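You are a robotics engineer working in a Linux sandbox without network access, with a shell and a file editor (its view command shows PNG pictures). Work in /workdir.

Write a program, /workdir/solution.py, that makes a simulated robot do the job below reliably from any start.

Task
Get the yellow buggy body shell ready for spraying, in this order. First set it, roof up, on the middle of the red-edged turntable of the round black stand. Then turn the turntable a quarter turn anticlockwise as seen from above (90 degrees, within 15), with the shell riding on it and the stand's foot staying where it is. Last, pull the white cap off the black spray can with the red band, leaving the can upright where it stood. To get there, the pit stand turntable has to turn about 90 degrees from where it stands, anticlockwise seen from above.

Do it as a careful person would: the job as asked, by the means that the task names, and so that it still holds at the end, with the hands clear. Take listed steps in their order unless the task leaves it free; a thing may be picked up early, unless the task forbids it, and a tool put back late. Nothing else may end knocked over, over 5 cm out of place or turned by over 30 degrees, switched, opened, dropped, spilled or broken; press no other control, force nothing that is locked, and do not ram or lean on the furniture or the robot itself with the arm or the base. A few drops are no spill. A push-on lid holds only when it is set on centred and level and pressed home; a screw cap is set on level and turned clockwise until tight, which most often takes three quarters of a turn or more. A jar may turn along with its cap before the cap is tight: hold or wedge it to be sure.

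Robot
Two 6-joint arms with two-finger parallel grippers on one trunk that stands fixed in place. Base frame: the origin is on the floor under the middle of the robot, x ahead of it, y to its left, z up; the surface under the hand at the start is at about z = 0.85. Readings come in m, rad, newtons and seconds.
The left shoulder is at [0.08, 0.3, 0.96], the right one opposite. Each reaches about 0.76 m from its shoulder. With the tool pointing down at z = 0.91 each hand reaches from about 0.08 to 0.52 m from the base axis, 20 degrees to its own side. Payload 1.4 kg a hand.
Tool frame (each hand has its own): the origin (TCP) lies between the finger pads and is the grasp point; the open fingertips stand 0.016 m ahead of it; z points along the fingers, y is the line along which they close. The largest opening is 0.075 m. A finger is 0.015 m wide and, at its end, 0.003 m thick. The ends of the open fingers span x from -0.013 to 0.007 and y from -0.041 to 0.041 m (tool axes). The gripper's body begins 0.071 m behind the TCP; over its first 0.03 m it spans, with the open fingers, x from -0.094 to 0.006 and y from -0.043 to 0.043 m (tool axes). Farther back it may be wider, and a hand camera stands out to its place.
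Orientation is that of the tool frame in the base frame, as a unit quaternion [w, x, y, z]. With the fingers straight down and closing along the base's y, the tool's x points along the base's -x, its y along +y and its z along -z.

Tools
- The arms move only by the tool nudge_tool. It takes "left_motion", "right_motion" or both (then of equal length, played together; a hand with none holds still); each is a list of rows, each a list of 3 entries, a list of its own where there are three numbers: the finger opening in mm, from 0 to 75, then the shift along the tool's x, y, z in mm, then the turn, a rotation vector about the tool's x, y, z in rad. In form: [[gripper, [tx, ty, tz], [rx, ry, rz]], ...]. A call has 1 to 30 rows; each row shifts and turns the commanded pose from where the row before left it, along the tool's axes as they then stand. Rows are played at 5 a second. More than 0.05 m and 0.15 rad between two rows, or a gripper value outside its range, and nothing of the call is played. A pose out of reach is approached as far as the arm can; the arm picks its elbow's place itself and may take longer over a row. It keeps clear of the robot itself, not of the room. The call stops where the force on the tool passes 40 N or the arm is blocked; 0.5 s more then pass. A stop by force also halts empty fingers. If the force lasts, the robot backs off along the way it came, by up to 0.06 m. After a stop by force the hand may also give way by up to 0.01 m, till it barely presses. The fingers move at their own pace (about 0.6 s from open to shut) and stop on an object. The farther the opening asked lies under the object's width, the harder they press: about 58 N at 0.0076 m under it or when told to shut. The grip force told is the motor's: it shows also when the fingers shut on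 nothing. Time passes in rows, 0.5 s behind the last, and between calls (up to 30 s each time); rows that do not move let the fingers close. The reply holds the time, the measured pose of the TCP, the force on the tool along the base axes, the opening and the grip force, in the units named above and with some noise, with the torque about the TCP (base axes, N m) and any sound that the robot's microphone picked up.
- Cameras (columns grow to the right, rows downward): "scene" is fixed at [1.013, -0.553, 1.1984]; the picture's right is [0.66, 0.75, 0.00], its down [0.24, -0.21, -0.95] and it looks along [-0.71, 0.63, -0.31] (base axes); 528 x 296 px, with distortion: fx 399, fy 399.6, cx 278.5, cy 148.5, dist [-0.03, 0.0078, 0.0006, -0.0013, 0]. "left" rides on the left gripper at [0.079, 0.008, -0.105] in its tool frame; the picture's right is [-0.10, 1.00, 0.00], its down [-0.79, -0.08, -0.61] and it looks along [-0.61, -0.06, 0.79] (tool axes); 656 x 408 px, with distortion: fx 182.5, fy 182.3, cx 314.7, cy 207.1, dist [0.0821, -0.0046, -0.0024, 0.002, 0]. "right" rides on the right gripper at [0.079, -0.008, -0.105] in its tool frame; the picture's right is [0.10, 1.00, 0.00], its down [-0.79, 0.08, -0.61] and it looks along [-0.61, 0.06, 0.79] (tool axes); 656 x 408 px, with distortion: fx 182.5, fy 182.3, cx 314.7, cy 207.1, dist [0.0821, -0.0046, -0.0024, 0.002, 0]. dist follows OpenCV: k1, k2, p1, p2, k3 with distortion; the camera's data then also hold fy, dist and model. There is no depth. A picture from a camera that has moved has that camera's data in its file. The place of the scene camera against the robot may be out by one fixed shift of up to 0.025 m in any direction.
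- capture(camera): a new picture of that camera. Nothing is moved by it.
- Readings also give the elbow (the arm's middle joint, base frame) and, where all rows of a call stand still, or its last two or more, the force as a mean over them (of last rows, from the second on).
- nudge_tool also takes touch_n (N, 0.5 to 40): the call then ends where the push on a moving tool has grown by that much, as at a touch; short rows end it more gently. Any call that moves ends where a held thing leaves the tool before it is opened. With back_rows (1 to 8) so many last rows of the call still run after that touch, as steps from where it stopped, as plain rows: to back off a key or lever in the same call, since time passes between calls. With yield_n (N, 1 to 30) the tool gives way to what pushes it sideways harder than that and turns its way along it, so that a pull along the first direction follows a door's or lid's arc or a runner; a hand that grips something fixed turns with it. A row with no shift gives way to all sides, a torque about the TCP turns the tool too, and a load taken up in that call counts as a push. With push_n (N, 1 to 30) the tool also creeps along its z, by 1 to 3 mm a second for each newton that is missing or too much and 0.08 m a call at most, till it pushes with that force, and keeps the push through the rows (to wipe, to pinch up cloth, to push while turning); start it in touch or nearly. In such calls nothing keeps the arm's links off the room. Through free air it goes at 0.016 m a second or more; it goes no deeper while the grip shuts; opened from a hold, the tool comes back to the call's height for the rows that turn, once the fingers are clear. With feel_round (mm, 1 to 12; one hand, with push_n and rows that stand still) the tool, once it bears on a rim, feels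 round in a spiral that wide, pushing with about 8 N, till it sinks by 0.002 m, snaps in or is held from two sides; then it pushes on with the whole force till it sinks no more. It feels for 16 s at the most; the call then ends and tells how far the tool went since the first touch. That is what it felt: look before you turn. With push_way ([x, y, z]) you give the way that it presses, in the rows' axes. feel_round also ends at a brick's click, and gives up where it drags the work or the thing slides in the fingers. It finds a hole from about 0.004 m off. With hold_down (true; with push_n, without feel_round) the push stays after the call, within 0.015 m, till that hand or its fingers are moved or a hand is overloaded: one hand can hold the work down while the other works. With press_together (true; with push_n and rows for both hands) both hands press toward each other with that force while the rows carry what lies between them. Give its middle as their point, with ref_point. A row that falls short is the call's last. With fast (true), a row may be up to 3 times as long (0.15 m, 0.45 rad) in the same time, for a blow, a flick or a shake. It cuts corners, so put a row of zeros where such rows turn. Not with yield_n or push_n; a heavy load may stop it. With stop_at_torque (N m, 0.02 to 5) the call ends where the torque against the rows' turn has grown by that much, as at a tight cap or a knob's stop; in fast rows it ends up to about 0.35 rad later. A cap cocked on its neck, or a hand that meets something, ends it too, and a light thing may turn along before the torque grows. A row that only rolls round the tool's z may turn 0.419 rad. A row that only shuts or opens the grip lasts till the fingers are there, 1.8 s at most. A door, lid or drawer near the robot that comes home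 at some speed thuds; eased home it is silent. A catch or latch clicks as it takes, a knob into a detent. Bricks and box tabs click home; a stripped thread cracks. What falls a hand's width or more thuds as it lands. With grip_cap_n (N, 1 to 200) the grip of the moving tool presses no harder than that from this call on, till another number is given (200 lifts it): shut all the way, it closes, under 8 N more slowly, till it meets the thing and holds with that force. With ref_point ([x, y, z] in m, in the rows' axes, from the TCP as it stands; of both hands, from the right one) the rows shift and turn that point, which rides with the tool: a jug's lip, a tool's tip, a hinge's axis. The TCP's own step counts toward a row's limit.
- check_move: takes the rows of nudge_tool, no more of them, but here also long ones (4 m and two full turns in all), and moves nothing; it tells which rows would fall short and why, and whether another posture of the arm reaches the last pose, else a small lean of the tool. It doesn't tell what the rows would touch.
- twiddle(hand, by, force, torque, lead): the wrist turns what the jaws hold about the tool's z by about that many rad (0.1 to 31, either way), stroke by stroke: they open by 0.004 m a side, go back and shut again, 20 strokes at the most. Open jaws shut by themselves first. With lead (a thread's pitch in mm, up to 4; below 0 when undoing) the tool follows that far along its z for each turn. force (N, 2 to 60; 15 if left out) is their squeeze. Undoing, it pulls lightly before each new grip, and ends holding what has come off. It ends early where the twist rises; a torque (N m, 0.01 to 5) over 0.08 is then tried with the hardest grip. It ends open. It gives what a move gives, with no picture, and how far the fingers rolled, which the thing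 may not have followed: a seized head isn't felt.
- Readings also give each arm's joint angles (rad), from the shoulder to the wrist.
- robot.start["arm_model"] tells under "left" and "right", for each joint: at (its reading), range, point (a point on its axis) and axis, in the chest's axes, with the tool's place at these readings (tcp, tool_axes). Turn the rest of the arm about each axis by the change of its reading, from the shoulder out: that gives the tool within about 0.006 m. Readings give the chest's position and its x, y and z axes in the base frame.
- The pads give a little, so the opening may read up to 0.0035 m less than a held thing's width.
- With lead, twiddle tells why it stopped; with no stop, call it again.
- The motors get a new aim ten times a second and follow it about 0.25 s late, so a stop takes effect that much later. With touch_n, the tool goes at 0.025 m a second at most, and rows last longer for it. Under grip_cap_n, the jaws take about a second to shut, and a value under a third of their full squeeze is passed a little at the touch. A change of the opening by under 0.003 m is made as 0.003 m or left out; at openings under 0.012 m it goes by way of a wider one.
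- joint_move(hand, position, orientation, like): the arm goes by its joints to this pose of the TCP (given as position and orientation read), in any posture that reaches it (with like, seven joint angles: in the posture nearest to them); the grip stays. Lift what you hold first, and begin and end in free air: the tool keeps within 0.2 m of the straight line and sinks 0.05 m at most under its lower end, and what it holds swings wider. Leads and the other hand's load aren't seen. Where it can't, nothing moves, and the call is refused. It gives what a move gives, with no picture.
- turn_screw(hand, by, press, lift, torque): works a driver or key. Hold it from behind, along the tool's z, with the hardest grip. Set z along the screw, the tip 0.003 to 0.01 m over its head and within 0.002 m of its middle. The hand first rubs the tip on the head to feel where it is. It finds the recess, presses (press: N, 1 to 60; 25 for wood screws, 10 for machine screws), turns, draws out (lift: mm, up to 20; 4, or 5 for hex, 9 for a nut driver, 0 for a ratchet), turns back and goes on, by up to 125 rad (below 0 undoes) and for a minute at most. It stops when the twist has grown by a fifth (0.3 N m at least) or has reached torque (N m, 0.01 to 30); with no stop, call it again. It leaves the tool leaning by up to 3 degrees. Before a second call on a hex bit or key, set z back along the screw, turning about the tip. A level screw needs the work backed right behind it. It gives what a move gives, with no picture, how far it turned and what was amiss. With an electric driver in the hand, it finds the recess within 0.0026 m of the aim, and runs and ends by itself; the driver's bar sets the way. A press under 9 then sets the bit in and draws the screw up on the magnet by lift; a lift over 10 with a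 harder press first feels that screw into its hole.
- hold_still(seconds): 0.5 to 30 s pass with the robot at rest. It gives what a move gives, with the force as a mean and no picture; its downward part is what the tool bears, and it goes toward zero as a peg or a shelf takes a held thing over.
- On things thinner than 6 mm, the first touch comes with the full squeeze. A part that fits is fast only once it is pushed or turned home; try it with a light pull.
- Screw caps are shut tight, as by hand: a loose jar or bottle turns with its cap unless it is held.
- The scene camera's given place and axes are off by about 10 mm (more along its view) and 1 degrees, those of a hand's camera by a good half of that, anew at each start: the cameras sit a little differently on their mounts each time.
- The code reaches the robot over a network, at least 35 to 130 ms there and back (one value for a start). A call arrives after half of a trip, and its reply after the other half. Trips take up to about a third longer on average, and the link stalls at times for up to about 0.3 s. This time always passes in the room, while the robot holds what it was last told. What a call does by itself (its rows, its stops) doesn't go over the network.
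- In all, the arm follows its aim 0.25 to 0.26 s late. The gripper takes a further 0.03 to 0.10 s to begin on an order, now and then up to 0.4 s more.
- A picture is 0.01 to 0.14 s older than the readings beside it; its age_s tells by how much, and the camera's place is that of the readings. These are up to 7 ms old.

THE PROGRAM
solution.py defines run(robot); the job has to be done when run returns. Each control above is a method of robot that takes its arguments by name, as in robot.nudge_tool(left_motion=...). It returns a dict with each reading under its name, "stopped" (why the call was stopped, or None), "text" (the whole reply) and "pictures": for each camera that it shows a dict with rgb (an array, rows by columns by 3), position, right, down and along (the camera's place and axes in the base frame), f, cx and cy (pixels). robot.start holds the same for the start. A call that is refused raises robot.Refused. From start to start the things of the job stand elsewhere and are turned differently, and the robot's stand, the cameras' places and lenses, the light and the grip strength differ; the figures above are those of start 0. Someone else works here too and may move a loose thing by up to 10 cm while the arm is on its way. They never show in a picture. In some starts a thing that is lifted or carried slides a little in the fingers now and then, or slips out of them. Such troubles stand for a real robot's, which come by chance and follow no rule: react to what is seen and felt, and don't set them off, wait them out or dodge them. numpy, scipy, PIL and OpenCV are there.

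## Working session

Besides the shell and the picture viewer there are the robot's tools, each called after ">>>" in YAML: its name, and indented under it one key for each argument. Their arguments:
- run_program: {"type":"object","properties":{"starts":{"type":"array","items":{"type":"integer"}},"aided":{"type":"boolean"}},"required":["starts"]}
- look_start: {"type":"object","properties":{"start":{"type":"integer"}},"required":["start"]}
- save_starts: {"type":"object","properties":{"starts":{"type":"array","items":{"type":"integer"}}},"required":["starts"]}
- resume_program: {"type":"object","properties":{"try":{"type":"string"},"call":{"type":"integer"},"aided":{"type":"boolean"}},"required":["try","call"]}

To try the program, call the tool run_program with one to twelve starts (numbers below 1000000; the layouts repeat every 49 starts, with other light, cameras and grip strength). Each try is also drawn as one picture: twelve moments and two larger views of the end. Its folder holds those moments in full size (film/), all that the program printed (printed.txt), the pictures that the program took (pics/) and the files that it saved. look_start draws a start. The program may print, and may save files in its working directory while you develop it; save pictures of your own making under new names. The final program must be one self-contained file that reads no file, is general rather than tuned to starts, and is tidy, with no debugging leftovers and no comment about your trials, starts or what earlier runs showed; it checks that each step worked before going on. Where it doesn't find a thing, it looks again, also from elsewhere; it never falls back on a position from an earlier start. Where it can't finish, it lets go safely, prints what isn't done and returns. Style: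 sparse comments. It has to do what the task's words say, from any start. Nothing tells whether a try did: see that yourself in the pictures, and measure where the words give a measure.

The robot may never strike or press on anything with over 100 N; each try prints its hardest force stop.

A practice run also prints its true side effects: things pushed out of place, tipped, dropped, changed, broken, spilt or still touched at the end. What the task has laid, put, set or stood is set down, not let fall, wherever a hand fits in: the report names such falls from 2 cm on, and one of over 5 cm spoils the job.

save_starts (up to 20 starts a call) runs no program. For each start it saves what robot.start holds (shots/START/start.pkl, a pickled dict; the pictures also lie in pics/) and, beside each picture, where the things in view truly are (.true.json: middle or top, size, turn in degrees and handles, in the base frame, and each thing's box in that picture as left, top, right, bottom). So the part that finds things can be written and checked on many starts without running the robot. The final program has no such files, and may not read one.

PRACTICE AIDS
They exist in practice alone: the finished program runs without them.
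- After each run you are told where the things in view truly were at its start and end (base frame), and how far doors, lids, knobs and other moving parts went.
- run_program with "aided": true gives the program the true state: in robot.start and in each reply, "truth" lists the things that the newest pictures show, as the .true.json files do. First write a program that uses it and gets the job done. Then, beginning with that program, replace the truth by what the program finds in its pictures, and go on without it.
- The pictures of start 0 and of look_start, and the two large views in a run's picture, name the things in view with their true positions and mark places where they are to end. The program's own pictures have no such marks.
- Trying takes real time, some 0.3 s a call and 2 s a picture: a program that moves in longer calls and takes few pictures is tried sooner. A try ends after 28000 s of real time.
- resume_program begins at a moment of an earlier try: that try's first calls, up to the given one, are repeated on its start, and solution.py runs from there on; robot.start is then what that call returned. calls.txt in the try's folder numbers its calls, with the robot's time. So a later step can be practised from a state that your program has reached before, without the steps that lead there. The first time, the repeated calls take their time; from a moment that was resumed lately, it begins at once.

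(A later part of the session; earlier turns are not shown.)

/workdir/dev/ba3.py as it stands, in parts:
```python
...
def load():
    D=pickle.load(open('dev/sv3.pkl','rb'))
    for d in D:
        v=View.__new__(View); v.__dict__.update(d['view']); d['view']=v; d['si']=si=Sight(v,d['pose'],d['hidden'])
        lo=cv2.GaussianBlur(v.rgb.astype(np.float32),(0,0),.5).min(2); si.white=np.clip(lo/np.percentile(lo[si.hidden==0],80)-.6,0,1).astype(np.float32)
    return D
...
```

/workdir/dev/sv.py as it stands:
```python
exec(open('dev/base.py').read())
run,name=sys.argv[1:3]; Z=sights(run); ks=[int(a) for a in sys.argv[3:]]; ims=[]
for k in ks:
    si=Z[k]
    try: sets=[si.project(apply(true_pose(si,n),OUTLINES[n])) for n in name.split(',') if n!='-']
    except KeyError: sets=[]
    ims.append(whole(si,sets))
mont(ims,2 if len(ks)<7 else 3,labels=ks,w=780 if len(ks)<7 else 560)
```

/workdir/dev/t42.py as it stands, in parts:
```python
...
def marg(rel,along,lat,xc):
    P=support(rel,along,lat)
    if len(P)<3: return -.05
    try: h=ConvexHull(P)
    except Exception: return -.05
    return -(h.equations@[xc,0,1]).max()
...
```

```bash
cd /workdir; cat dev/plan.py; cat dev/body.py
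```

```text
OPEN, HOVER, QUARTER = 0.075, 0.04, np.pi / 2
ARM_SPACE = 0.03  # the robot keeps its arms about this much farther apart than they need
ASIDE = [(0.04, 0), (0.04, 0.05), (0.09, 0.02), (0.09, 0.1), (0.03, 0.16), (0.15, 0.08), (0.15, 0.2), (0.22, 0.16)]


def leg(arm, A, B):
    """Poses from A to B: on the straight line if that is within reach, or else joint by joint."""
    path = spaced(A, B, 0.025, 0.1)
    least = min(0, arm.room(A), arm.room(B))
    if min(map(arm.room, path)) < least - 1e-6:
        a, b = arm.joints(A), arm.joints(B)
        path = [shifted(arm.kin.tool(a + (b - a) * u), arm.shift) for u in np.linspace(0, 1, 2 * len(path) + 1)[1:-1]] + [B]
    return path


def route(bench, arm, goal, load=None, space=0.025):
    """The shortest of some ways to the goal that keeps the arm and its load (name, pose in the hand) clear."""
    start, other = arm.pose(), arm.other.balls(arm.other.pose(), arm.other.opening())
    length = lambda A, B: np.dot(apart(A, B), [1, 0.08])
    random = np.random.default_rng(0)

    def gap(T):
        balls = arm.balls(T, arm.opening())
        if load:
            balls = np.vstack([balls, outline(load[0], T @ load[1])])
        return min(bench.gap(balls, **({load[0]: None} if load else {})), ball_gap(balls, other) - ARM_SPACE)

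    def clearance(A, B):
        worst = 0
        for T in leg(arm, A, B):
            wanted = min(space, *(g + 0.25 * length(T, E) for E, g in ends))
            worst = min(worst, gap(T) - wanted, T[2, 3] + 0.02 - min(start[2, 3], goal[2, 3]))
            if worst <= best:
                break
        return worst

    def stops(E, spread):
        inward = -rotz(arm.outward(E[:3, 3]))[:, 0]
        poses = [backed(E, 0.08)] + [shifted(E, up * UP + back * inward) for up, back in ASIDE]
        if spread:
            poses += [shifted(arm.kin.tool(q), arm.shift) for q in random.normal(arm.joints(E), spread, (120, 7))]
        poses = [T for T in poses if arm.room(T) > 0.02 and T[2, 3] >= E[2, 3] - 0.005]
        return [(0, E)] + [(clearance(E, T), T) for T in poses]

    ends = [(start, gap(start) - 0.003), (goal, max(gap(goal), 0) - 0.003)]
    best, path = -0.012, None
    for spread in (0, 0.25, 0.45):
        ways = product(stops(start, spread), stops(goal, spread))
        for (a, A), (b, B) in sorted(ways, key=lambda v: length(start, v[0][1]) + length(v[0][1], v[1][1]) + length(v[1][1], goal)):
            worst = min(a, b, clearance(A, B)) if min(a, b) > best else best
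            if worst > best:
                best, path = worst, leg(arm, start, A) + leg(arm, A, B) + leg(arm, B, goal)
            if best >= 0:
                break
        if best > -0.005:
            break
    if path is None:
        raise Failed(f"the {arm.side} arm finds no free way")
    return path


def vantages(bench, arm, names, heading=None, tilt=0.7, busy=()):
    """Poses from which the hand's camera has the whole of these things in view, best first; busy are balls to keep clear of."""
    P = np.vstack([apply(bench.things[name], OUTLINES[name]) for name in names])
    centre, hidden = (P.max(0) + P.min(0)) / 2, cv2.dilate(arm.hidden(OPEN), np.ones((21, 21)))
    outward, mat = arm.outward(centre), CELLS[::10, ::10][bench.bare[::10, ::10]]
    other = np.vstack([arm.other.balls(arm.other.pose(), OPEN), *busy])
    found = []
    for side, lean, dip in product(np.radians(range(-60, 61, 20)), (0.3, 0.5, 0.7, 0.9, 1.1), (0.2, 0.3, 0.4, 0.5)):
        T = aim(np.zeros(3), lean, outward + side)
        for far in (0.2, 0.225, 0.25, 0.28, 0.32, 0.37, 0.43):
            V = shifted(T, centre - far * aim(centre, lean + dip, outward + side)[:3, 2] - apply(T, arm.mount[:3, 3]))
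            px = arm.lens.project(P, V @ arm.mount)
            if not arm.lens.inside(px, 16).all() or sample(hidden, px).mean() > 0.03 or arm.room(V) < 0.1:
                continue
            balls, eye = arm.balls(V, OPEN), apply(V, arm.mount[:3, 3])
            lines = np.vstack([strung([*eye, 0], [*p, 0], 0.03) for p in P[::5]])
            if min(bench.gap(balls), ball_gap(balls, other) - ARM_SPACE) > 0.035 and eye[2] > TABLE + 0.11:
                blocked = bench.things_gap(lines, **dict.fromkeys(names)) < 0.005
                off = abs(side if heading is None else wrap(outward + side - heading))
                near = mat[np.linalg.norm(mat - eye, axis=1) < min(2.8 * (eye[2] - TABLE), 0.36)]
                area = arm.lens.inside(arm.lens.project(near, V @ arm.mount)).sum() * (10 * CELL) ** 2
                from_behind = max(-unit((eye - centre)[:2]) @ bench.things["shell"][:2, 0], 0) ** 4 if "shell" in names else 0
                cost = far + 0.06 * off + 0.05 * abs(lean - tilt) + 0.15 * blocked + 6 * max(0.02 - area, 0) + 0.08 * from_behind
                found.append((cost + 0.05 * bench.whim(), V))
                break
    return [V for _, V in sorted(found, key=lambda t: t[0])]


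# The shut fingers where they cross the turntable's edge: distance ahead of the TCP and half thickness.
BLADE = np.array([[0.0125, 0.0015], [0.01, 0.002], [0.007, 0.0025], [0.004, 0.003], [0.001, 0.004], [-0.005, 0.006]])
PUSH_Z = TABLE + 0.046


def pushing(P, corner, way, tilt, heading, slack=0.0):
    """Pose of the shut hand that touches the turntable P by a corner, so as to turn it this way round."""
    long_side = corner[0] * corner[1] * way < 0
    a = np.arctan2(corner[1], corner[0]) + yaw(P) - way * np.radians(np.arange(0, 45, 0.5))
    ahead = rotz(heading)[:, 0]
    tcp = P[:3, 3] * [1, 1, 0] + UP * PUSH_Z - BLADE[0, 0] * ahead
    tcp = tcp + ((0.058 if long_side else 0.0605) + slack) * np.column_stack([np.cos(a), np.sin(a), 0 * a])
    free = (from_plate(apply(inv(P), tcp[:, None] + BLADE[:, :1] * ahead)) - BLADE[:, 1]).min(1) >= min(slack, 0.007) - 0.0005
    return aim(tcp[free.argmax()], tilt, heading) if free.any() else None


def plan_push(bench, arm, P, S, angle, short_side=8.0, least=-0.003):
    """Cost and poses of the best push that turns the turntable P, with the shell S on it, by this angle."""
    way, riding = np.sign(angle), inv(P) @ S
    stages = [P @ frame(rotz(a)) for a in np.linspace(0, angle, int(abs(angle) / 0.27) + 2)]
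    headings = arm.outward(P[:3, 3]) + np.radians(np.arange(-75, 76, 15))
    swerve = abs(headings[:, None] - headings)
    swerve = np.where(swerve < 0.3, 0.3 * swerve, np.inf)
    best = (np.inf, None)
    for corner, tilt in product(product([-PLATE[0], PLATE[0]], [-PLATE[1], PLATE[1]]), (0.75, 0.9, 1.05)):
        handicap = 0 if corner[0] * corner[1] * way < 0 else short_side
        if from_shell(apply(inv(riding), [[*corner, PAD_Z]]))[0] < least + 0.005 or handicap >= best[0]:
            continue

        def price(T, Q, reach=0.02):
            if T is None or arm.room(T) < reach:
                return np.inf
            balls = arm.balls(T, 0)
            gap = bench.gap(balls, stand=None, foot=Q, shell=None)
            graze = (from_shell(apply(inv(Q @ riding), balls[:, :3])) - balls[:, 3]).min()
            return np.exp(2 - min(gap, graze) / 0.004) + 0.1 / (1 + 10 * arm.room(T)) if gap > 0.002 and graze > least else np.inf

        entry = [pushing(P, corner, way, tilt, h, 0.01) for h in headings]
        total = np.array([price(T, P) + (0 if T is None else price(raised(T, HOVER), P, 0)) for T in entry])
        total += handicap + 40 * max(tilt - 0.85, 0) ** 2
        paths = [[T] for T in entry]
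        for k, Q in enumerate(stages):
            turning = total + (swerve if k else np.where(swerve == 0, 0, np.inf))
            total, before = turning.min(1), turning.argmin(1)
            poses = [pushing(Q, corner, way, tilt, h) if t < best[0] else None for h, t in zip(headings, total)]
            total = total + [price(T, Q) for T in poses]
            paths = [paths[i] + [T] for i, T in zip(before, poses)]
        leave = [pushing(Q, corner, way, tilt, h, 0.01) if t < best[0] else None for h, t in zip(headings, total)]
        total = total + [price(T, Q) + (0 if T is None else price(raised(T, HOVER), Q, 0)) for T in leave]
        if total.min() < best[0]:
            best = (total.min(), paths[total.argmin()] + [leave[total.argmin()]])
    return best


GRIP_PLACE, DRAG_PLACE, BALANCE = -0.012, -0.018, 0.007
ALIGNING = 0.1  # shutting fingers turn the lying shell into line with them by about this much at most
HOLD_TILTS = (0.15, 0.25, 0.35, 0.45, 0.55, 0.65, 0.75, 0.85, 0.92, 0.98, 1.04, 1.09, 1.15, 1.2)


def margin(bench, arm, path, **changes):
    """The less of the open hand's clearance and of its reach to spare, along these poses."""
    room = min(map(arm.room, path))
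    return room if room < 0 else min(0.1 * room, *(bench.gap(arm.balls(T, OPEN), **changes) for T in path))


def descent(G, height=HOVER):
    return [raised(G, height), raised(G, height / 2), G]


def shell_holds(bench, arm, S, place=GRIP_PLACE, skew=0.0, roll=0.0, steepest=1.2):
    """The holds by the cabin that the hand can take on the shell where it lies."""
    cabin = frame(rot([roll, 0, 0]), [place, 0, 0.0425 + 0.012 * abs(roll)])
    holds = [cabin @ aim(np.zeros(3), tilt, end + skew) for tilt in HOLD_TILTS if tilt <= steepest for end in (0, np.pi)]
    return [H for H in holds if margin(bench, arm, descent(S @ H), shell=None if skew or roll else S) > 0.004]


def sweep(S, P, angle):
    """Where the shell S passes while the turntable P turns by this angle, and a little more."""
    turns = np.linspace(-0.1 * np.sign(angle), angle + 0.12 * np.sign(angle), 24)
    return np.vstack([outline("shell", P @ frame(rotz(a)) @ inv(P) @ S) for a in turns])


def resting_places(bench, arm, P, angle):
    """Poses for the shell on the turntable P from which it can be turned by this angle, each with a cost.

    The hollow shell stands on its rim and is heavy at the tail, so it has to lie across the pad and a little forward.
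    """
    places = []
    for a in np.radians(np.add.outer([0, 180], np.arange(40, 141, 10)).ravel()):
        S = P @ lying([0, 0, a], PAD_Z) @ frame(p=[BALANCE, 0, 0])
        gap = bench.things_gap(sweep(S, P, angle), shell=None, stand=None)
        if gap > 0.008:
            slant = 10 * max(abs(np.cos(a)) - 0.3, 0) ** 2
            places.append((slant + np.exp(3 - gap / 0.004) + plan_push(bench, arm, P, S, angle, np.inf, 0.002)[0], S))
    return [(cost, S) for cost, S in places if np.isfinite(cost)]


def plan_carry(bench, arm, S, places):
    """The hold on the shell and its pose on the turntable, or None if no one hold serves for both places."""
    best = (np.inf, None)
    for H, (cost, D) in product(shell_holds(bench, arm, S), places):
        cost += 3 * (tilt_of(H) - 0.7) ** 2 + 0.2 * abs(wrap(yaw(D) - yaw(S))) + 0.5 * bench.whim()
        if cost < best[0]:
            path = [arm.reaching(T, most) for T, most in zip(descent(D @ H), (0.15, 0.12, 0.09))]
            spare, pitch = margin(bench, arm, path, shell=D), np.mean([tilt_of(T) - tilt_of(H) for T in path])
            cost += 0.15 / min(arm.room(S @ H), arm.room(path[2])) + 100 * pitch + np.exp(2 - spare / 0.003) if spare > 0.004 else np.inf
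            best = min(best, (cost, (H, D)), key=lambda t: t[0])
    return best[1]


def plan_drag(bench, arm, S, places):
    """Hand poses that pinch the shell, askew if need be, and slide it over bare mat to where it can be carried from."""
    depth, pivot = bench.free_depth("shell"), frame(p=[DRAG_PLACE, 0, 0])
    is_free = lambda path: all(depth(apply(T, OUTLINES["shell"])).min() > 0.004 for T in path)
    slant = lambda M: abs(np.sin(yaw(M) - arm.outward(M[:3, 3])))
    ends = [lying([S[0, 3] + dx, S[1, 3] + dy, yaw(S) + np.radians(turn)], TABLE)
            for dx, dy, turn in product(np.arange(-0.14, 0.03, 0.02), np.arange(-0.06, 0.07, 0.02), range(-90, 91, 15))]
    ends = [M for M in ends if slant(M) < 0.72 and is_free([M])]
    ends.sort(key=lambda M: across(M, S) + 0.01 * apart(M, S)[1] + 0.1 * slant(M) + 2 * max(across(M, frame(p=arm.kin.base)) - 0.55, 0))
    served = {}
    for skew, roll in sorted(product(np.radians(range(-40, 41, 10)), (0, -0.15, 0.15, -0.3, 0.3)), key=lambda g: g[0] ** 2 + 12 * g[1] ** 2):
        A = S @ pivot @ frame(rotz(np.clip(skew, -ALIGNING, ALIGNING))) @ inv(pivot)
        holds = [inv(A) @ S @ H for H in shell_holds(bench, arm, S, DRAG_PLACE, skew, roll, 0.92) if arm.room(S @ H) > 0.08]
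        if not holds or not is_free(spaced(S, A, 0.01, 0.1)):
            continue
        for k, M in enumerate(ends[:150]):
            via = frame(A[:3, :3], M[:3, 3])
            path = spaced(A, via, 0.015, 0.15) + spaced(via, M, 0.015, 0.15)
            if served.get(k, True) and is_free(path):
                spare = lambda H: margin(bench, arm, descent(M @ H) + [T @ H for T in path], shell=None)
                H = max(holds, key=spare)
                if spare(H) > 0.004:
                    served[k] = plan_carry(bench, arm, M, places)
                    if served[k]:
                        return [T @ H for T in (A, via, M)]
    return None


def plan_shell(bench, right, left):
    """A plan to carry the shell to the turntable and None, or None and one to slide it first; None if there is neither."""
    S, P = bench.things["shell"], bench.things["stand"]
    for pusher in (right, left):
        places = resting_places(bench, pusher, P, QUARTER)
        carry = plan_carry(bench, right, S, places)
        drag = plan_drag(bench, right, S, places) if places and not carry and S[2, 3] == TABLE else None
        if carry or drag:
            return carry, drag
    return None


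def turning_room(bench, right, left, D, angle):
    """Balls that fill the room needed to turn the turntable, with the shell at D, by this angle."""
    P = bench.things["stand"]
    for arm in (right, left):
        path = plan_push(bench, arm, P, D, angle)[1]
        if path:
            return np.vstack([sweep(D, P, angle)] + [arm.balls(T, 0) for T in path])
    return None


BODY_HOLD, CAP_HOLD, STANDOFF = 0.112, 0.181, 0.08


def approach(G):
    return [backed(G, STANDOFF), backed(G, STANDOFF / 2), G]


def can_holds(bench, arm, C, *others):
    """Nearly level holds on the can's body that also serve at its other places, each with its margin."""
    found = []
    for a in np.radians(range(-80, 31, 8)):
        for tilt in (1.55, 1.47, 1.39):
            H = backed(aim(UP * BODY_HOLD, tilt, arm.outward(C[:3, 3]) + a), 0.003)
            spare = min(margin(bench, arm, approach(T @ H) + [raised(T @ H, 0.02)], can=None) for T in (C, *others))
            if spare > 0.008:
                found.append((min(spare, 0.05 * (tilt - 1.2)), H))
                break
    return found


def plan_uncap(bench, left, right, C, home, steepest=1.5):
    """Holds on the can at C, on its body for the left hand and on its cap for the right; or None."""
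    if right.room(aim(C[:3, 3] + UP * CAP_HOLD, steepest, right.outward(C[:3, 3]))) < 0.1:
        return None
    bodies = [(m, G, left.balls(C @ G, OPEN)) for m, G in can_holds(bench, left, C, home)]
    best = (np.inf, None)
    for tilt, a in product(np.arange(0.9, steepest + 0.01, 0.1), np.radians(range(-30, 61, 10))):
        H = aim(UP * CAP_HOLD, tilt, right.outward(C[:3, 3]) + a)
        path = approach(C @ H) + [raised(C @ H, 0.04)]
        spare = margin(bench, right, path, can=None)
        if spare > 0.006:
            balls = np.vstack([right.balls(T, OPEN) for T in path[1:3]])
            for m, G, holder in bodies:
                gap = ball_gap(balls, holder)
                cost = 4 * max(tilt - 1, 0) ** 2 + sum(np.exp(1 - g / 0.008) for g in (gap, spare, m)) + 0.7 * bench.whim()
                best = min(best, (cost if gap > 0.004 else np.inf, (G, H)), key=lambda t: t[0])
    return best[1]


def can_shifts(bench, C):
    """Places near the can, nearest first, that it can be moved to over bare mat."""
    depth = bench.free_depth("can")
    steps = np.arange(-0.135, 0.136, 0.015)
    for d in sorted(product(steps, steps, [0]), key=np.linalg.norm)[1:]:
        M = shifted(C, d)
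        path = spaced(C, M, 0.01, 1)
        if all(depth(T[None, :3, 3])[0] > CAN_RADIUS + 0.004 for T in path) and bench.things_gap(outline("can", M), can=None) > 0.03:
            yield M


CAP_DOWN_TILT = 0.95


def plan_cap_place(bench, arm, height, busy):
    """The hand's pose that sets the cap, held at this height over its rim, on the nearest roomy patch of mat."""
    spots = CELLS[::8, ::8].reshape(-1, 3)
    free, front = bench.free_depth(), MAT_X[bench.bare.any(1)].min(initial=1)
    depth = free(spots)
    cost = np.linalg.norm((spots - arm.pose()[:3, 3])[:, :2], axis=1) - 6 * np.minimum(depth, 0.075)
    for i in np.argsort(cost):
        if depth[i] > CAN_RADIUS + 0.012:
            for a in (0, -0.35, 0.35, -0.7, 0.7):
                T = aim(spots[i] + UP * height, CAP_DOWN_TILT, arm.outward(spots[i]) + a)
                behind = T[:3, 3] - np.outer(np.arange(0.04, 0.17, 0.02), unit(T[:3, 2] * [1, 1, 0]))
                on_mat = behind[behind[:, 0] > front + 0.03]
                if (free(on_mat) > 0.02).all() and min(map(arm.room, descent(T, 0.07))) > 0.1:
                    balls = np.vstack([arm.balls(U, OPEN) for U in descent(T, 0.07)] + [outline("cap", frame(p=spots[i]))])
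                    if min(bench.things_gap(balls), ball_gap(balls, busy) - ARM_SPACE) > 0.03:
                        return T
    raise Failed("no free place for the cap")
def strung(a, b, gap):
    a, b = np.array(a, float), np.array(b, float)
    return a + (b - a) * np.linspace(0, 1, int(np.ceil(np.linalg.norm((b - a)[:3]) / gap)) + 1)[:, None]


def beads(*corners, gap=6):
    """Balls (x, y, z, radius, given in mm) along a line through these corners."""
    return np.vstack([strung(a, b, gap) for a, b in zip(corners, corners[1:])]) / 1000


FINGER_BALLS = np.vstack([
    beads((-6, 1, 12, 1), (0, 1, 16, 1), (5, 1, 15, 1), (3, 4, -11, 4), gap=4),
    beads((3, 4, -11, 4), (0, 16, -50, 7)), beads((0, 3, -11, 3), (2, 4, -52, 4), gap=10),
    beads((-6, 1, 12, 1), (-37, 3, -23, 3), gap=4), beads((-37, 3, -23, 3), (-58, 4, -42, 4), (-88, 5, -53, 5)),
    beads((-14, 5, -14, 5), (-26, 10, -48, 11), gap=10)])
BODY_BALLS = np.vstack([beads((-2, y, -69, 10), (-84, y, -69, 10), gap=14) for y in (-38, -13, 13, 38)]
                       + [beads((-44, 0, -95, 31), (-44, 0, -175, 31), gap=20), beads((-82, -12, -88, 14), (-82, 12, -88, 14), gap=12),
                          beads((-15, 0, -124, 6), (80, 0, -117, 9), gap=12), beads((84, -8, -112, 15), (84, 8, -112, 15), gap=16)])


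def moved(T, balls):
    return np.column_stack([apply(T, balls[:, :3]), balls[:, 3]])


def hand_balls(T, opening):
    finger = FINGER_BALLS + [0, opening / 2, 0, 0]
    return moved(T, np.vstack([finger, finger * [1, -1, 1, 1], BODY_BALLS]))


def arm_balls(joints):
    _, elbow, pitch, wrist = joints
    motor = wrist + 0.065 * unit(wrist - pitch)
    u = np.linspace(0, 1, 7)[:, None]
    return np.column_stack([np.vstack([elbow + (pitch - elbow) * u, pitch + (motor - pitch) * u]), np.full(14, 0.04)])
```

```bash
cd /workdir; sed -n 1,110p dev/things.py; python3 dev/sv.py 038_start139 shell,stand 9 10 11 12
```

```text
def colours(rgb):
    """How yellow and how red each pixel is, with the picture's colour cast taken out."""
    im = cv2.GaussianBlur(rgb.astype(np.float32), (0, 0), 0.5)
    light = im.mean(2)
    plain = (light > 40) & (light < 220) & (np.ptp(im, axis=2) < 0.3 * light)
    if plain.sum() > 2000:
        im = im / np.median(im[plain] / light[plain, None], axis=0).astype(np.float32)
    r, g, b = im[..., 0], im[..., 1], im[..., 2]
    hue = (g - b) / np.maximum(r - b, 1)
    strength = (r - b) / (r + 15)
    yellow = np.clip(strength / 0.6, 0, 1) * np.clip((hue - 0.3) / 0.15, 0, 1) * np.clip((1.3 - hue) / 0.2, 0, 1)
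    red = np.clip((r - np.maximum(g, b)) / (r + 15) / 0.5, 0, 1) * np.clip((0.42 - hue) / 0.15, 0, 1)
    return yellow.astype(np.float32), red.astype(np.float32)


class Sight:
    """A picture with the camera's best known pose, its colour maps and what the hand hides."""

    def __init__(self, view, pose, hidden=None, levelled=False):
        self.view, self.pose, self.levelled = view, pose, levelled
        self.yellow, self.red = colours(view.rgb)
        self.gray = np.log(view.rgb.astype(np.float32).mean(2) + 12)
        self.hidden = np.zeros(view.size[::-1], np.uint8) if hidden is None else hidden
        pale = cv2.GaussianBlur(view.rgb.astype(np.float32), (0, 0), 0.5).min(2)
        self.white = np.clip(pale / max(np.percentile(pale[self.hidden == 0], 80), 1) - 0.6, 0, 1).astype(np.float32)

    @cached_property
    def bare(self):
        """Map of the cells where the mat's check shows."""
        shown = sample(self.hidden, self.project(CELLS)) == 0
        bare = weave(self.view, self.pose, CELLS, shown, 0.006)[1] > 0.8
        return cv2.morphologyEx(bare.astype(np.uint8), cv2.MORPH_OPEN, np.ones((7, 7)))

    def project(self, P):
        return self.view.project(P, self.pose)

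    def cover(self, parts, T):
        self.hidden = self.hidden | cv2.dilate(paint(self.view, parts, inv(T) @ self.pose), np.ones((5, 5)))

    def shows(self, px, margin=3):
        return self.view.inside(px, margin) & (sample(self.hidden, px) == 0)

    def normals(self, P, outward):
        px = self.project(P)
        n = self.project(P + 0.001 * outward) - px
        return px, n / (np.linalg.norm(n, axis=-1, keepdims=True) + 1e-9)


# Shell, in mm: place along it (nose first), half width and height of the hull, the same of the spine and cabin.
SHELL = np.array([
    [103.5, 98, 80, 60, 45, 32, 15, 0, -20, -40, -55, -68, -76],
    [9.9, 13.9, 17.4, 23.5, 30.5, 39.5, 47.4, 49.1, 49.1, 48.4, 43.8, 35.2, 30.2],
    [3.3, 6.1, 8.2, 9.3, 11.5, 14.1, 19.1, 22.5, 21.3, 18.4, 17.0, 16.0, 16.1],
    [4.8, 7.6, 11.5, 13.7, 16.3, 19.6, 22.3, 22.1, 22.2, 22.5, 21.5, 18.4, 16.4],
    [6.4, 8.4, 11.8, 14.5, 17.2, 22.5, 32.2, 41.6, 45.1, 39.9, 32.5, 26.8, 25.5]]).T / 1000
SIDE_WINDOW = np.array([[-32, 16.1, 41.5], [5.5, 14.5, 37.6], [9.4, 22.6, 26.8], [-28.2, 24.9, 26.9]]) / 1000
WINDSCREEN = np.array([[5.1, 11.2, 38.2], [5.1, -11.2, 38.2], [24.9, -15.6, 26.3], [24.9, 15.6, 26.3]]) / 1000
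ROUNDEL = np.array([[10.9 * np.cos(a) - 17.2, 10.9 * np.sin(a), 42.9 - 0.7 * np.cos(a)] for a in np.arange(8) * np.pi / 4]) / 1000
WING_BLADE = np.array([[x, y, z + d] for x, z in ((-76.5, 27.8), (-102.6, 36.5)) for y in (-43.2, 43.2) for d in (-0.6, 0.6)]) / 1000
WING_END = np.array([[x, y, z] for x, span in ((-79.5, (25.2, 34.1)), (-103.5, (27.6, 43))) for y in (42, 43.2) for z in span]) / 1000
WING = [WING_BLADE, WING_END, WING_END * [1, -1, 1]]
WING_RIMS = np.vstack([np.linspace(P[i], P[i + k], 24) for P in WING for k in (1, 2, 4) for i in range(8) if not i & k])


def shell_skin():
    rows = np.arange(len(SHELL))
    fine = np.column_stack([np.interp(np.arange(4 * rows[-1] + 1) / 4, rows, c) for c in SHELL.T])
    a = np.linspace(0, np.pi, 25)
    return np.array([np.stack([fine[:, :1] + 0 * a, fine[:, 1 + 2 * k, None] * np.sign(np.cos(a)) * abs(np.cos(a)) ** e,
                               fine[:, 2 + 2 * k, None] * abs(np.sin(a)) ** e], -1) for k, e in enumerate((0.574, 0.523))])


def shell_marks():
    """Points on the rims of windows and roundel, each with the rim's direction, its mark's middle and the way that it faces."""
    rims = []
    for mark in (SIDE_WINDOW, SIDE_WINDOW * [1, -1, 1], WINDSCREEN, ROUNDEL):
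        facing = unit(np.cross(mark[2] - mark[0], mark[3] - mark[1]))
        places = [0.5] if mark is ROUNDEL else [0.25, 0.5, 0.75]
        for a, b in zip(mark, np.roll(mark, -1, 0)):
            rims += [[a + (b - a) * u, b - a, mark.mean(0), facing * np.sign(facing[2])] for u in places]
    return np.array(rims).transpose(1, 0, 2)


SKIN, MARKS = shell_skin(), shell_marks()
OPEN_TAIL = SKIN[:, -1].reshape(-1, 3)
HULL, COARSE_HULL = ([SKIN[k, i:i + stride + 1:4, ::thin].reshape(-1, 3) for k in (0, 1) for i in range(0, SKIN.shape[1] - 1, stride)]
                     for stride, thin in ((4, 1), (12, 3)))


def shell_overlap(sight, S, seen):
    """Share of agreement between the yellow patch and the shell's outline at pose S."""
    C = inv(S) @ sight.pose
    body = paint(sight.view, COARSE_HULL, C)[::2, ::2] > 0
    shown = paint(sight.view, WING + [OPEN_TAIL] * int(C[0, 3] < -0.09), C)[::2, ::2] + sight.hidden[::2, ::2] == 0
    return (seen & body & shown).sum() / max((seen & (shown | ~body) | body & shown).sum(), 1)


def yellow_patches(sight):
    """Yellow patches, largest first, with the stripes and windows in them filled: each without and with its glare."""
    shown = sight.hidden == 0
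    r, g, b = sight.view.rgb.astype(np.float32).transpose(2, 0, 1)
    strong = ((sight.yellow > 0.75) & shown & (g - b > 0.45 * (r - b))).astype(np.uint8)
    strong = cv2.morphologyEx(strong, cv2.MORPH_OPEN, np.ones((2, 2)))
    for bridge, least, spread in ((7, 0.55, 1), (7, 0.25, 6), (25, 0.35, 1)):
        _, labels, stats, _ = cv2.connectedComponentsWithStats(cv2.dilate(strong, np.ones((bridge, bridge))))
        for k in 1 + np.argsort(-stats[1:, cv2.CC_STAT_AREA])[:4]:
            size = max(3, int(0.16 * np.sqrt(stats[k, cv2.CC_STAT_AREA]))) | 1
            disc = cv2.getStructuringElement(cv2.MORPH_ELLIPSE, (size, size))
            patch = (cv2.dilate((labels == k).astype(np.uint8), disc, iterations=spread) > 0) & (sight.yellow > least) & shown
            patch = binary_fill_holes(cv2.morphologyEx(patch.astype(np.uint8), cv2.MORPH_CLOSE, disc))
```

View /workdir/v/a.png

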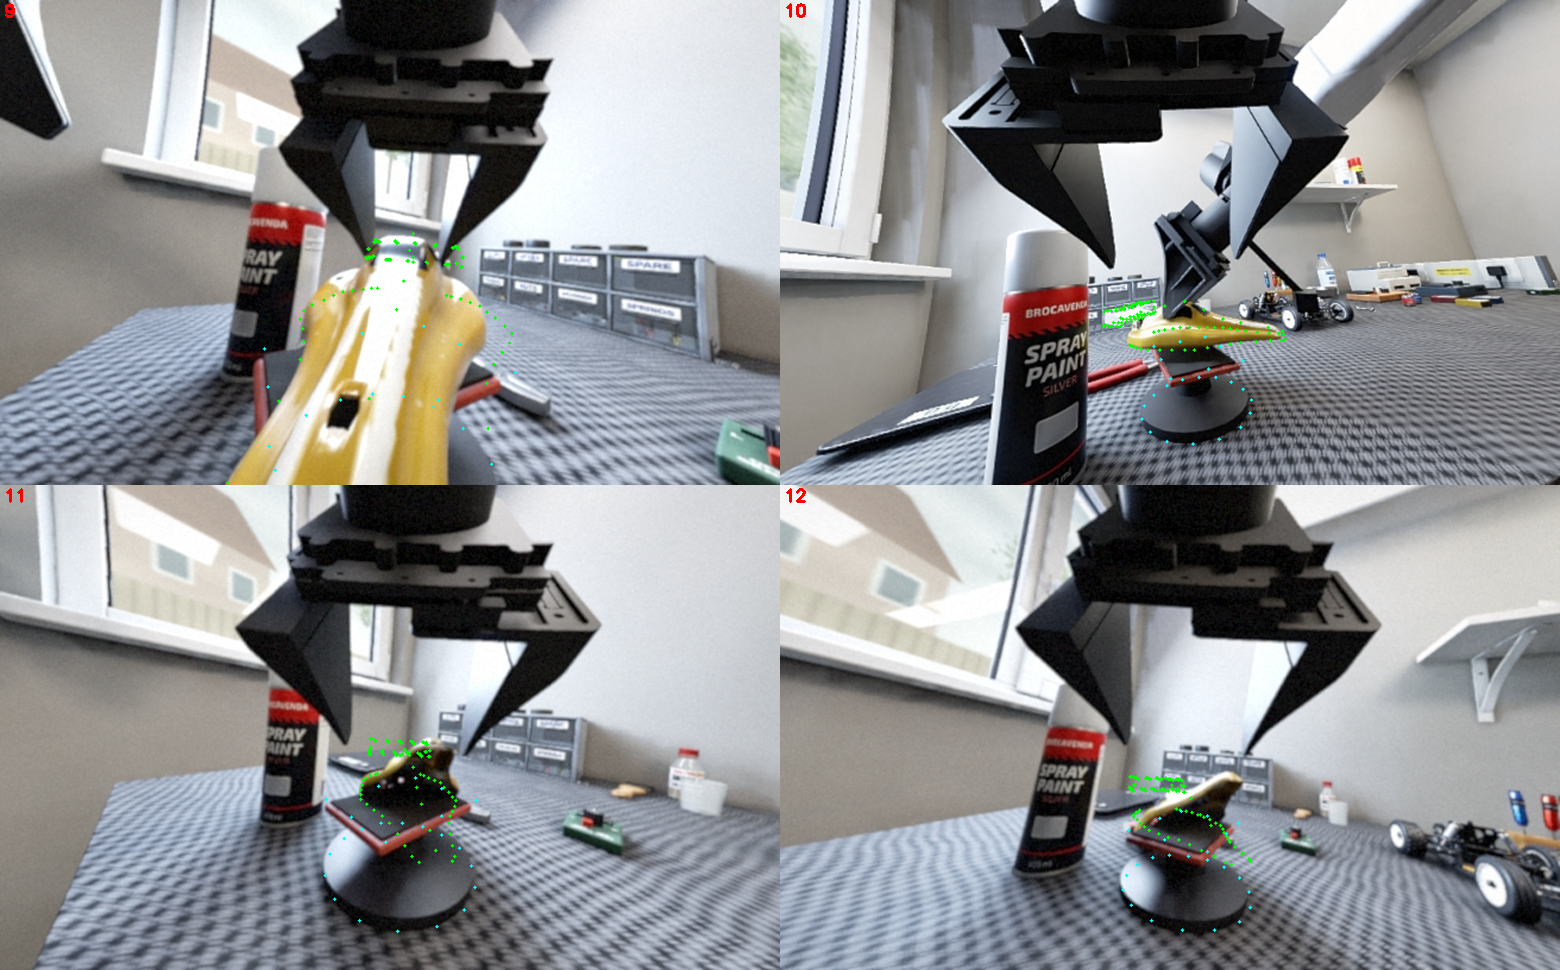

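```bash
cd /workdir; grep -n "PLATE\|PAD_Z\|PAD\b" dev/things.py dev/bench.py | head -20; grep -h "TRUE OFFSET" runs/0*/log.txt | sort | uniq -c | sort -k7,7n | awk '{$1="";print}' | head -120 | column -c 200; grep -l "COM\|centre of mass\|support" dev/*.py | head; python3 - <<'E'
import json,glob
f=glob.glob('/workdir/shots/0/*/*.true.json')+glob.glob('/workdir/shots/0/*.true.json')
d=json.load(open(f[0]))
for a in (d if isinstance(d,list) else d.get('things',d)):
    if 'shell' in a['name'] or 'pit stand' in a['name']: print(a)
E
```

```text
dev/things.py:214:PLATE, PLATE_Z = np.array([0.055, 0.0385]), (0.0442, 0.0482)
dev/things.py:215:PAD, PAD_Z = np.array([0.052, 0.035]), 0.052
dev/things.py:268:    low, high, pad = rectangle(PLATE, PLATE_Z[0]), rectangle(PAD, PLATE_Z[1]), rectangle(PAD, PAD_Z)
dev/things.py:274:        plate = paint(sight.view, [np.vstack([rectangle(PLATE + 0.006, z)[0] for z in (PLATE_Z[0], PAD_Z)])], inv(T) @ sight.pose)
dev/things.py:293:    boxes = [np.vstack([rectangle(half, z, [1])[0] for z in span]) for half, span in ((PLATE, PLATE_Z), (PAD, (PLATE_Z[1], PAD_Z)))]
dev/things.py:328:    beyond = rectangle(PLATE, np.mean(PLATE_Z), [-1.3, -1.18, 1.18, 1.3])
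dev/things.py:329:    stray = redness(beyond, facing(sight, T, beyond) > 0.15) + sum(redness(rectangle(PAD * k, PAD_Z)) for k in (0.3, 0.55, 0.8))
dev/things.py:337:    red = plan_view(sight, sight.red, TABLE + np.mean(PLATE_Z), x, y)
dev/things.py:342:        out = np.maximum(abs(X * np.cos(a) + Y * np.sin(a)) - PLATE[0], abs(Y * np.cos(a) - X * np.sin(a)) - PLATE[1])
dev/things.py:350:        for guess in (T, T @ lying([*corner * (PLATE - PLATE[::-1]), np.pi / 2], 0)):
dev/bench.py:7:    "stand": np.vstack([circle(FOOT_RADIUS, 0, 16)[0], rectangle(PLATE, PAD_Z, [-1, 0, 1])[0]]),
dev/bench.py:23:    return beyond(abs(P[..., 0]) - PLATE[0], abs(P[..., 1]) - PLATE[1], abs(P[..., 2] - PAD_Z + 0.005) - 0.005)
dev/bench.py:27:    return np.minimum(from_post(P, FOOT_RADIUS, 0.012), from_post(P, 0.022, PLATE_Z[0]))
dev/t42.py
{'name': 'buggy body shell', 'centre': [0.542, -0.24, 0.872], 'size': [0.098, 0.207, 0.044], 'yaw': -157.0, 'tilt': 0, 'foot_top_z': [0.85, 0.895], 'box': [175, 198, 273, 257]}
{'name': 'pit stand top', 'top': [0.52, -0.05, 0.902], 'size': [0.07, 0.104], 'yaw': -90.0}
{'name': 'pit stand turntable', 'centre': [0.52, -0.05, 0.897], 'handles': [[0.468, -0.05, 0.897]], 'moves': 'turns', 'axis': [0.0, 0.0, 1.0], 'pivot': [0.52, -0.05, 0.85], 'now': -0.0, 'shut_open': [0.0, 360.0], 'box': [279, 156, 347, 185]}
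{'name': 'pit stand', 'centre': [0.52, -0.05, 0.871], 'size': [0.124, 0.124, 0.042], 'yaw': -90.0, 'tilt': 0, 'foot_top_z': [0.85, 0.892], 'box': [280, 176, 343, 206]}bash: column: command not found
```

```bash
cd /workdir; for f in runs/0{2,3}*/log.txt; do grep -m1 -H "TRUE OFFSET" $f | sed 's/runs.//; s/.log.txt//'; done | tail -70; cat dev/t42.py | head -50
```

```text
020_start23:TRUE OFFSET [-4.9  1.1] rel 48 tilt 0
020_start4:TRUE OFFSET [-4.5 -2.4] rel 51 tilt 0
020_start6:TRUE OFFSET [-9.2  0.1] rel 52 tilt 0
021_start7:TRUE OFFSET [-12.2  -2.9] rel 48 tilt 0
022_start17:TRUE OFFSET [-4.2  0.4] rel 50 tilt 0
023_start11:TRUE OFFSET [-7.7  7.9] rel 51 tilt 0
023_start12:TRUE OFFSET [-6.7  3.6] rel 51 tilt 0
023_start7:TRUE OFFSET [-7.2  9.6] rel 53 tilt 0
023_start8:TRUE OFFSET [-3.7  6. ] rel 51 tilt 0
024_start11:TRUE OFFSET [-7.   0.7] rel 51 tilt 0
024_start14:TRUE OFFSET [-15.5   1.1] rel 49 tilt 0
024_start19:TRUE OFFSET [-11.5  -1.6] rel 51 tilt 0
024_start21:TRUE OFFSET [-12.7   1.5] rel 58 tilt 0
024_start9:TRUE OFFSET [-6.4  0.2] rel 53 tilt 0
027_start108:TRUE OFFSET [-14.1   1.8] rel 58 tilt 0
027_start113:TRUE OFFSET [-5.9 -2.2] rel 51 tilt 0
027_start114:TRUE OFFSET [-7.8  3.4] rel 44 tilt 0
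027_start18:TRUE OFFSET [-7.  1.] rel 52 tilt 0
027_start9:TRUE OFFSET [-3.9 -3.1] rel 51 tilt 0
035_start100:TRUE OFFSET [-6.2  2.6] rel 50 tilt 0
035_start108:TRUE OFFSET [-6.3  1.4] rel 52 tilt 0
035_start113:TRUE OFFSET [-5.8 -2.4] rel 49 tilt 0
035_start116:TRUE OFFSET [-7.8  0.1] rel 52 tilt 0
035_start120:TRUE OFFSET [-11.  -7.] rel 54 tilt 0
035_start125:TRUE OFFSET [-5.1 -1.7] rel 50 tilt 0
036_start111:TRUE OFFSET [-7.2 -0.8] rel 50 tilt 0
036_start133:TRUE OFFSET [-5.  -0.1] rel 52 tilt 0
036_start136:TRUE OFFSET [-5.2 -3.2] rel 51 tilt 0
036_start139:TRUE OFFSET [-16.2 -10.1] rel 52 tilt 0
038_start105:TRUE OFFSET [-3.2 -4. ] rel 50 tilt 0
038_start107:TRUE OFFSET [-1.7 -2.7] rel 54 tilt 0
038_start111:TRUE OFFSET [-7.2 -0.8] rel 50 tilt 0
038_start140:TRUE OFFSET [-5.6  0.5] rel 50 tilt 0
exec(open('dev/base.py').read())
from scipy.spatial import ConvexHull
xs=np.arange(-76,103.1,.5)/1000; w=np.interp(xs,SHELL[::-1,0],SHELL[::-1,1])-0.001
RIM=np.vstack([np.c_[xs,w],np.c_[xs,-w]])
def support(rel,along,lat):
    # plate centre in shell frame=(along,lat); plate axis at -rel
    Q=(RIM-[along,lat])@rotz(-rel)[:2,:2]
    on=(abs(Q)<=PAD).all(1)
    return RIM[on]
def marg(rel,along,lat,xc):
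    P=support(rel,along,lat)
    if len(P)<3: return -.05
    try: h=ConvexHull(P)
    except Exception: return -.05
    return -(h.equations@[xc,0,1]).max()
for n,rel,a,l in [('016',-132,1.3,-2.9),('017',-134.4,6.35,-.8)]:
    print(n,[(xc,round(1000*marg(np.radians(rel),a/1000,l/1000,xc/1000),1)) for xc in (-4,-8,-12,-16)])
xc=-.011
print('rel  | worst margin within r=3mm / 5mm for plate centre at along = 0,-4,-8')
for rel in range(0,91,5):
    line=f'{rel:3d}'
    for a0 in (0,-.004,-.008):
        for r in (0,.003,.005):
            line+=f' {1000*min(marg(np.radians(rel),a0+r*np.cos(t),r*np.sin(t),xc) for t in np.arange(0,6.28,.4)):6.1f}'
        line+=' |'
    print(line)
```

```bash
cd /workdir; export OMP_NUM_THREADS=1; cat > dev/t110.py <<'E'
exec(open('dev/t42.py').read().split("for n,rel")[0])
for xc in (-.011,-.014):
  for rel in (50,54,60,70,80,90):
    print('xc',xc,'rel',rel,'rows: along; cols lat -9..9')
    for a in (3,0,-3,-6,-9,-12,-15):
        print(f'{a:4d}',' '.join(f'{1000*marg(np.radians(rel),a/1000,l/1000,xc):6.1f}' for l in range(-9,10,3)))
  break
for n,rel,a,l in [('016',-132,1.3,-2.9),('017',-134.4,6.35,-.8),('139',54,-1.7,-6.6),('107',54,-1.7,-2.7),('105',50,-3.2,-4),('120',54,-11,-7),('8',51,-3.7,6)]:
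    print(n,[(xc,round(1000*marg(np.radians(rel),a/1000,l/1000,xc/1000),1)) for xc in (-4,-8,-12,-16)])
E
python3 dev/t110.py
```

```text
xc -0.011 rel 50 rows: along; cols lat -9..9
   3   -1.5   -1.0   -0.5    0.2    0.7    1.7    2.1
   0    1.5    2.0    2.5    3.2    3.7    4.3    4.7
  -3    4.5    5.0    5.7    6.2    6.8    7.2    7.8
  -6    7.5    8.2    8.7    9.1    9.7   10.1   10.9
  -9   10.5   11.2   11.7   12.3   12.7   13.2   14.8
 -12   14.0   14.2   14.9   13.9   13.2   12.5   11.5
 -15   16.7   13.9   11.5   10.6   10.0    9.2    8.5
xc -0.011 rel 54 rows: along; cols lat -9..9
   3   -2.0   -0.7    0.0    1.0    2.2    2.9    4.1
   0    1.0    2.2    3.0    4.0    5.2    6.1    6.9
  -3    4.0    5.2    6.0    7.2    8.1    9.0   10.0
  -6    7.0    8.2    9.0   10.2   11.3   11.9   13.4
  -9   10.0   11.2   12.0   13.1   14.2   15.0   14.5
 -12   13.2   14.2   15.5   14.9   13.5   12.2   11.2
 -15   16.5   16.4   12.8   11.7   10.2    9.2    8.0
xc -0.011 rel 60 rows: along; cols lat -9..9
   3   -2.7   -1.0    0.5    2.5    4.2    6.1    7.7
   0    0.2    2.0    3.5    5.5    7.2    9.1   10.6
  -3    3.2    5.0    6.5    8.5   10.1   12.0   13.9
  -6    6.2    8.0    9.7   11.7   13.4   15.1   16.7
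  -9    9.2   11.0   12.7   14.7   16.3   15.5   13.4
 -12   12.4   14.0   16.0   16.5   14.2   12.0   10.4
 -15   15.4   17.2   15.4   13.2   10.7    9.0    7.5
xc -0.011 rel 70 rows: along; cols lat -9..9
   3   -3.9   -1.7    2.0    5.5    9.5   13.3   18.3
   0   -1.5    1.2    5.0    8.5   12.4   16.4   21.3
  -3    1.2    4.2    8.0   11.7   15.7   22.7   17.6
  -6    3.9    7.4   11.0   15.0   18.9   28.0   14.3
  -9    6.8   10.3   14.0   18.0   31.9   14.4   11.0
 -12    9.7   13.3   17.2   21.2   15.2   11.4    7.8
 -15   12.6   16.2   20.4   30.8   12.2    8.4    4.9
xc -0.011 rel 80 rows: along; cols lat -9..9
   3   -6.1   -1.7    4.4   13.2   20.5   20.0   19.3
   0   -4.2    0.7    7.4   16.5   23.5   23.0   22.5
  -3   -2.0    2.8   10.4   20.0   26.5   26.0   25.5
  -6    0.3    5.2   13.3   29.8   29.3   28.8   28.3
  -9    2.6    7.8   16.3   32.8   32.3   31.8    5.5
 -12    4.7   10.7   19.5   33.6   34.1   34.8    2.7
 -15    7.1   13.6   30.3   30.8   31.3    6.3   -0.2
xc -0.011 rel 90 rows: along; cols lat -9..9
   3   -6.6   -3.1   21.0   21.0   21.0   -3.1   -6.6
   0   -5.3   -1.7   24.0   24.0   24.0   -1.7   -5.3
  -3   -4.0   -0.4   27.0   27.0   27.0   -0.4   -4.0
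  -6   -2.6    1.0   30.0   30.0   30.0    1.0   -2.6
  -9   -1.2    2.4   33.0   33.0   33.0    2.4   -1.2
 -12    0.3   34.0   34.0   34.0   34.0   34.0    0.3
 -15  -44.2   31.0   31.0   31.0   31.0   31.0  -44.2
016 [(-4, np.float64(8.2)), (-8, np.float64(4.2)), (-12, np.float64(0.2)), (-16, np.float64(-3.7))]
017 [(-4, np.float64(3.1)), (-8, np.float64(-0.8)), (-12, np.float64(-4.7)), (-16, np.float64(-8.6))]
139 [(-4, np.float64(10.5)), (-8, np.float64(6.5)), (-12, np.float64(2.5)), (-16, np.float64(-1.5))]
107 [(-4, np.float64(11.7)), (-8, np.float64(7.7)), (-12, np.float64(3.7)), (-16, np.float64(-0.2))]
105 [(-4, np.float64(12.7)), (-8, np.float64(8.7)), (-12, np.float64(4.7)), (-16, np.float64(0.7))]
120 [(-4, np.float64(20.0)), (-8, np.float64(16.0)), (-12, np.float64(12.0)), (-16, np.float64(8.0))]
8 [(-4, np.float64(14.7)), (-8, np.float64(11.0)), (-12, np.float64(7.2)), (-16, np.float64(3.4))]
```

```bash
cd /workdir; sed -n 44,50p runs/038_start146/calls.txt; ls runs/038_start146; cat runs/038_start146/printed.txt | head; cat dev/probe10.py; cat runs/037_start146/log.txt | cut -c1-200 | head -50
```

```text
44 91.3 s nudge_tool
45 93.3 s nudge_tool
46 97.5 s nudge_tool
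47 101.2 s nudge_tool
48 102.6 s nudge_tool
49 103.4 s nudge_tool
50 104.8 s nudge_tool
calls.txt
dump_1.pkl
dump_2.pkl
dump_3.pkl
dump_4.pkl
film
film.png
log.txt
pics
printed.txt
sights.pkl
solution.py
TROUBLE a move was stopped: stopped in row 15 (right hand): the held thing left the tool; the commanded pose is now the measured one
TROUBLE the stand could not be measured
TROUBLE the shell could not be measured
TROUBLE the shell could not be measured
Not finished (the shell could not be measured): the shell is not set on the turntable; the turntable is not turned; the cap is not off the can; the can is not seen upright at its place; the shell is not seen in place at the end
def run(robot):
    job = Job(robot); job.survey(); arm = job.right
    job.locate(arm, "shell")
    n = 0
    for back, deep, force in ((0, 0, 9), (0.006, 0, 9), (0, 1, 9), (0.006, 1, 9), (0.006, 1, 5)):
        for size in (0.35, 0.52):
            S = job.things["shell"]
            rel = wrap(yaw(S) - arm.outward(S[:3, 3])); end = 0 if abs(rel) < QUARTER else np.pi
            skew = -size * np.sign(wrap(rel + end))
            H = frame(p=[-back, 0, 0]) @ shell_hold(0.92, end + skew)
            job.travel(arm, raised(S @ H, HOVER))
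            F = job.follow_shell(job.look(arm), 0.3)
            S = job.things["shell"] = S if F is None else F
            t0 = _tr('shell'); G = S @ H
            arm.settle(raised(G, HOVER * 0.8), within=0.002, tries=2)
            arm.push_on(raised(G, 0.006), step=0.008)
            arm.settle(G)
            if deep:
                arm.settle(raised(G, -0.008), tries=2)
            z0, l0 = arm.pose()[2, 3] - G[2, 3], (arm.command - arm.reading())[2, 3]
            w = arm.fingers(0, rest=6, grip_cap_n=force)
            _note_truth(robot.capture(camera='scene')); t1 = _tr('shell')
            z1 = arm.pose()[2, 3] - G[2, 3]
            turn = frame(p=G[:3, 3]) @ frame(rotz(np.sign(skew) * 0.6)) @ frame(p=-G[:3, 3])
            stopped = None
            if w > 0.03:
                U = turn @ arm.pose()
                stopped = arm.push_on(U, step=0.008, turn=0.05) if arm.room(U) > 0 else 'far'
            _note_truth(robot.capture(camera='scene')); t2 = _tr('shell')
            print(f'end {end:.0f} back {back} deep {deep} F {force} skew {np.degrees(skew):.0f}: z {z0*1000:.1f} lead {l0*1000:.1f} -> {z1*1000:.1f} w {w*1000:.1f} turned {t1[1]-t0[1]:.0f} tilt {t1[2]} | then w {arm.opening()*1000:.1f} turned {t2[1]-t1[1]:.0f} tilt {t2[2]} {(stopped or "")[-60:-40]}')
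            arm.fingers(75); arm.push_on(raised(arm.pose(), HOVER), step=0.01)
            _note_truth(robot.capture(camera='scene')); t2 = _tr('shell')
            job.things["shell"] = lying([*t2[0][:2], np.radians(t2[1])], TABLE)
#0 look left lev True area 0.046 True miss [-3.1  0.  -0.5  0.1] dq [-0.2 -0.5  0.1 -3.9  0.7  0.1] [-16.4  -2.7  -2.2]
  spot can [0.5038 0.1975 0.8508] 0.0 | err [1.8 0.5] 0.0 tilt 0
#1 look right lev True area 0.059 True miss [1.4 0.1 0.8 0.6] dq [ 0.3  0.4 -0.   3.  -0.8  2.3] [12.9 -5.4  1.1]
  spot can [0.5007 0.1993 0.8511] 0.0 | err [-1.3  2.3] 0.0 tilt 0
  spot stand [ 0.5678 -0.048   0.8499] 1.2 | err [-2.2  2. ] 1.2 tilt 0
  spot shell [ 0.5979 -0.2863  0.85  ] 85.7 | err [1.9 2.7] 0.7 tilt 0
#2 look right lev True area 0.043 True miss [-2.9 -0.1 -0.6  0. ] dq [ 0.3  0.5  0.   2.3 -0.7  2.2] [10.8 -4.5  0.4]
  spot shell [ 0.5997 -0.2894  0.85  ] 84.8 | err [ 3.7 -0.4] -0.2 tilt 0
#3 look right lev True area 0.017 True miss [ 1.4  0.3 -0.1 -1.1] dq [-0.6  0.4  0.   2.7 -1.   1.8] [11.7  2.8  0.4]
follow share 0.62 shift [ 7.7  0.5 -2.2] -0.3
#4 look right lev True area 0.013 True miss [ 0.8 -0.1  0.1 -0.6] dq [-0.5  0.3  0.   2.7 -0.9  1.9] [11.7  2.1  0.4]
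follow share 0.57 shift [ 3.2 -4.8  0.1] -1.2
   SEND right 56.3 lead [0. 0. 0.] 0.0 | stopped in row 1 (right hand): the held thing left the tool; the commanded pose is now the measured one
#5 look right lev True area 0.013 True miss [-0.1  0.1  0.2 -0.4] dq [-0.5  0.4  0.   2.7 -0.9  2. ] [11.8  1.7  0.4]
follow share 0.71 shift [ 1.8 -3.6  1.2] -0.7
#6 look right lev True area 0.015 True miss [0.5 0.3 1.4 1.4] dq [-0.3  0.4  0.   3.  -1.1  1.8] [12.7 -0.4  0.5]
follow share 0.7 shift [ 5.3  3.2 -0.3] 1.1
   SEND right 89.0 lead [0. 0. 0.] 0.0 | stopped in row 12 (right hand): the held thing left the tool; the commanded pose is now the measured one
#7 look right lev True area 0.012 True miss [-0.9 -0.2 -0.6  1.1] dq [-0.2  0.4  0.   2.7 -1.1  1.8] [11.7 -1.2  0.4]
follow share 0.66 shift [ 6.   2.9 -1.1] 0.7
   SEND right 107.1 lead [0. 0. 0.] 0.0 | stopped in row 7 (right hand): the held thing left the tool; the commanded pose is now the measured one
#8 look right lev True area 0.014 True miss [-4.2 -0.2 -1.1 -1.3] dq [-0.2  0.5  0.   2.4 -0.7  2.2] [10.8 -0.9  0.2]
follow share 0.7 shift [ 3.  -0.3 -1. ] -0.8
   SEND right 127.8 lead [0. 0. 0.] 0.0 | stopped in row 6 (right hand): the held thing left the tool; the commanded pose is now the measured one
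#9 look right lev True area 0.013 True miss [-0.8 -0.1  0.1  2. ] dq [-0.   0.4  0.   2.6 -1.   1.9] [11.4 -2.8  0.4]
follow share 0.65 shift [1.6 3.8 0.5] 1.7
#10 look right lev True area 0.015 True miss [0.3 0.1 0.7 0.3] dq [-0.2  0.4  0.   2.8 -1.1  1.8] [12.2 -1.2  0.5]
follow share 0.69 shift [ 3.3  2.6 -0.2] 0.6
   SEND right 167.6 lead [ -3.1   1.  -13.3] 0.038 | right hand out of reach, approached as far as the arm can: row 1 (row 1: the arm can't take that pose from this posture; short by 0.0 m and 0.052 r
#11 look right lev True area 0.012 True miss [ 0.3 -0.2  0.6  0.5] dq [-0.3  0.4  0.   2.9 -1.2  1.7] [12.3 -0.8  0.5]
follow share 0.66 shift [ 2.2  2.1 -0.1] 0.8
#12 look right lev True area 0.012 True miss [-0.1  0.   0.2 -0.1] dq [-0.3  0.4  0.   2.8 -1.1  1.8] [12.2 -0.5  0.4]
follow share 0.63 shift [ 2.5  1.5 -0. ] 0.2
```

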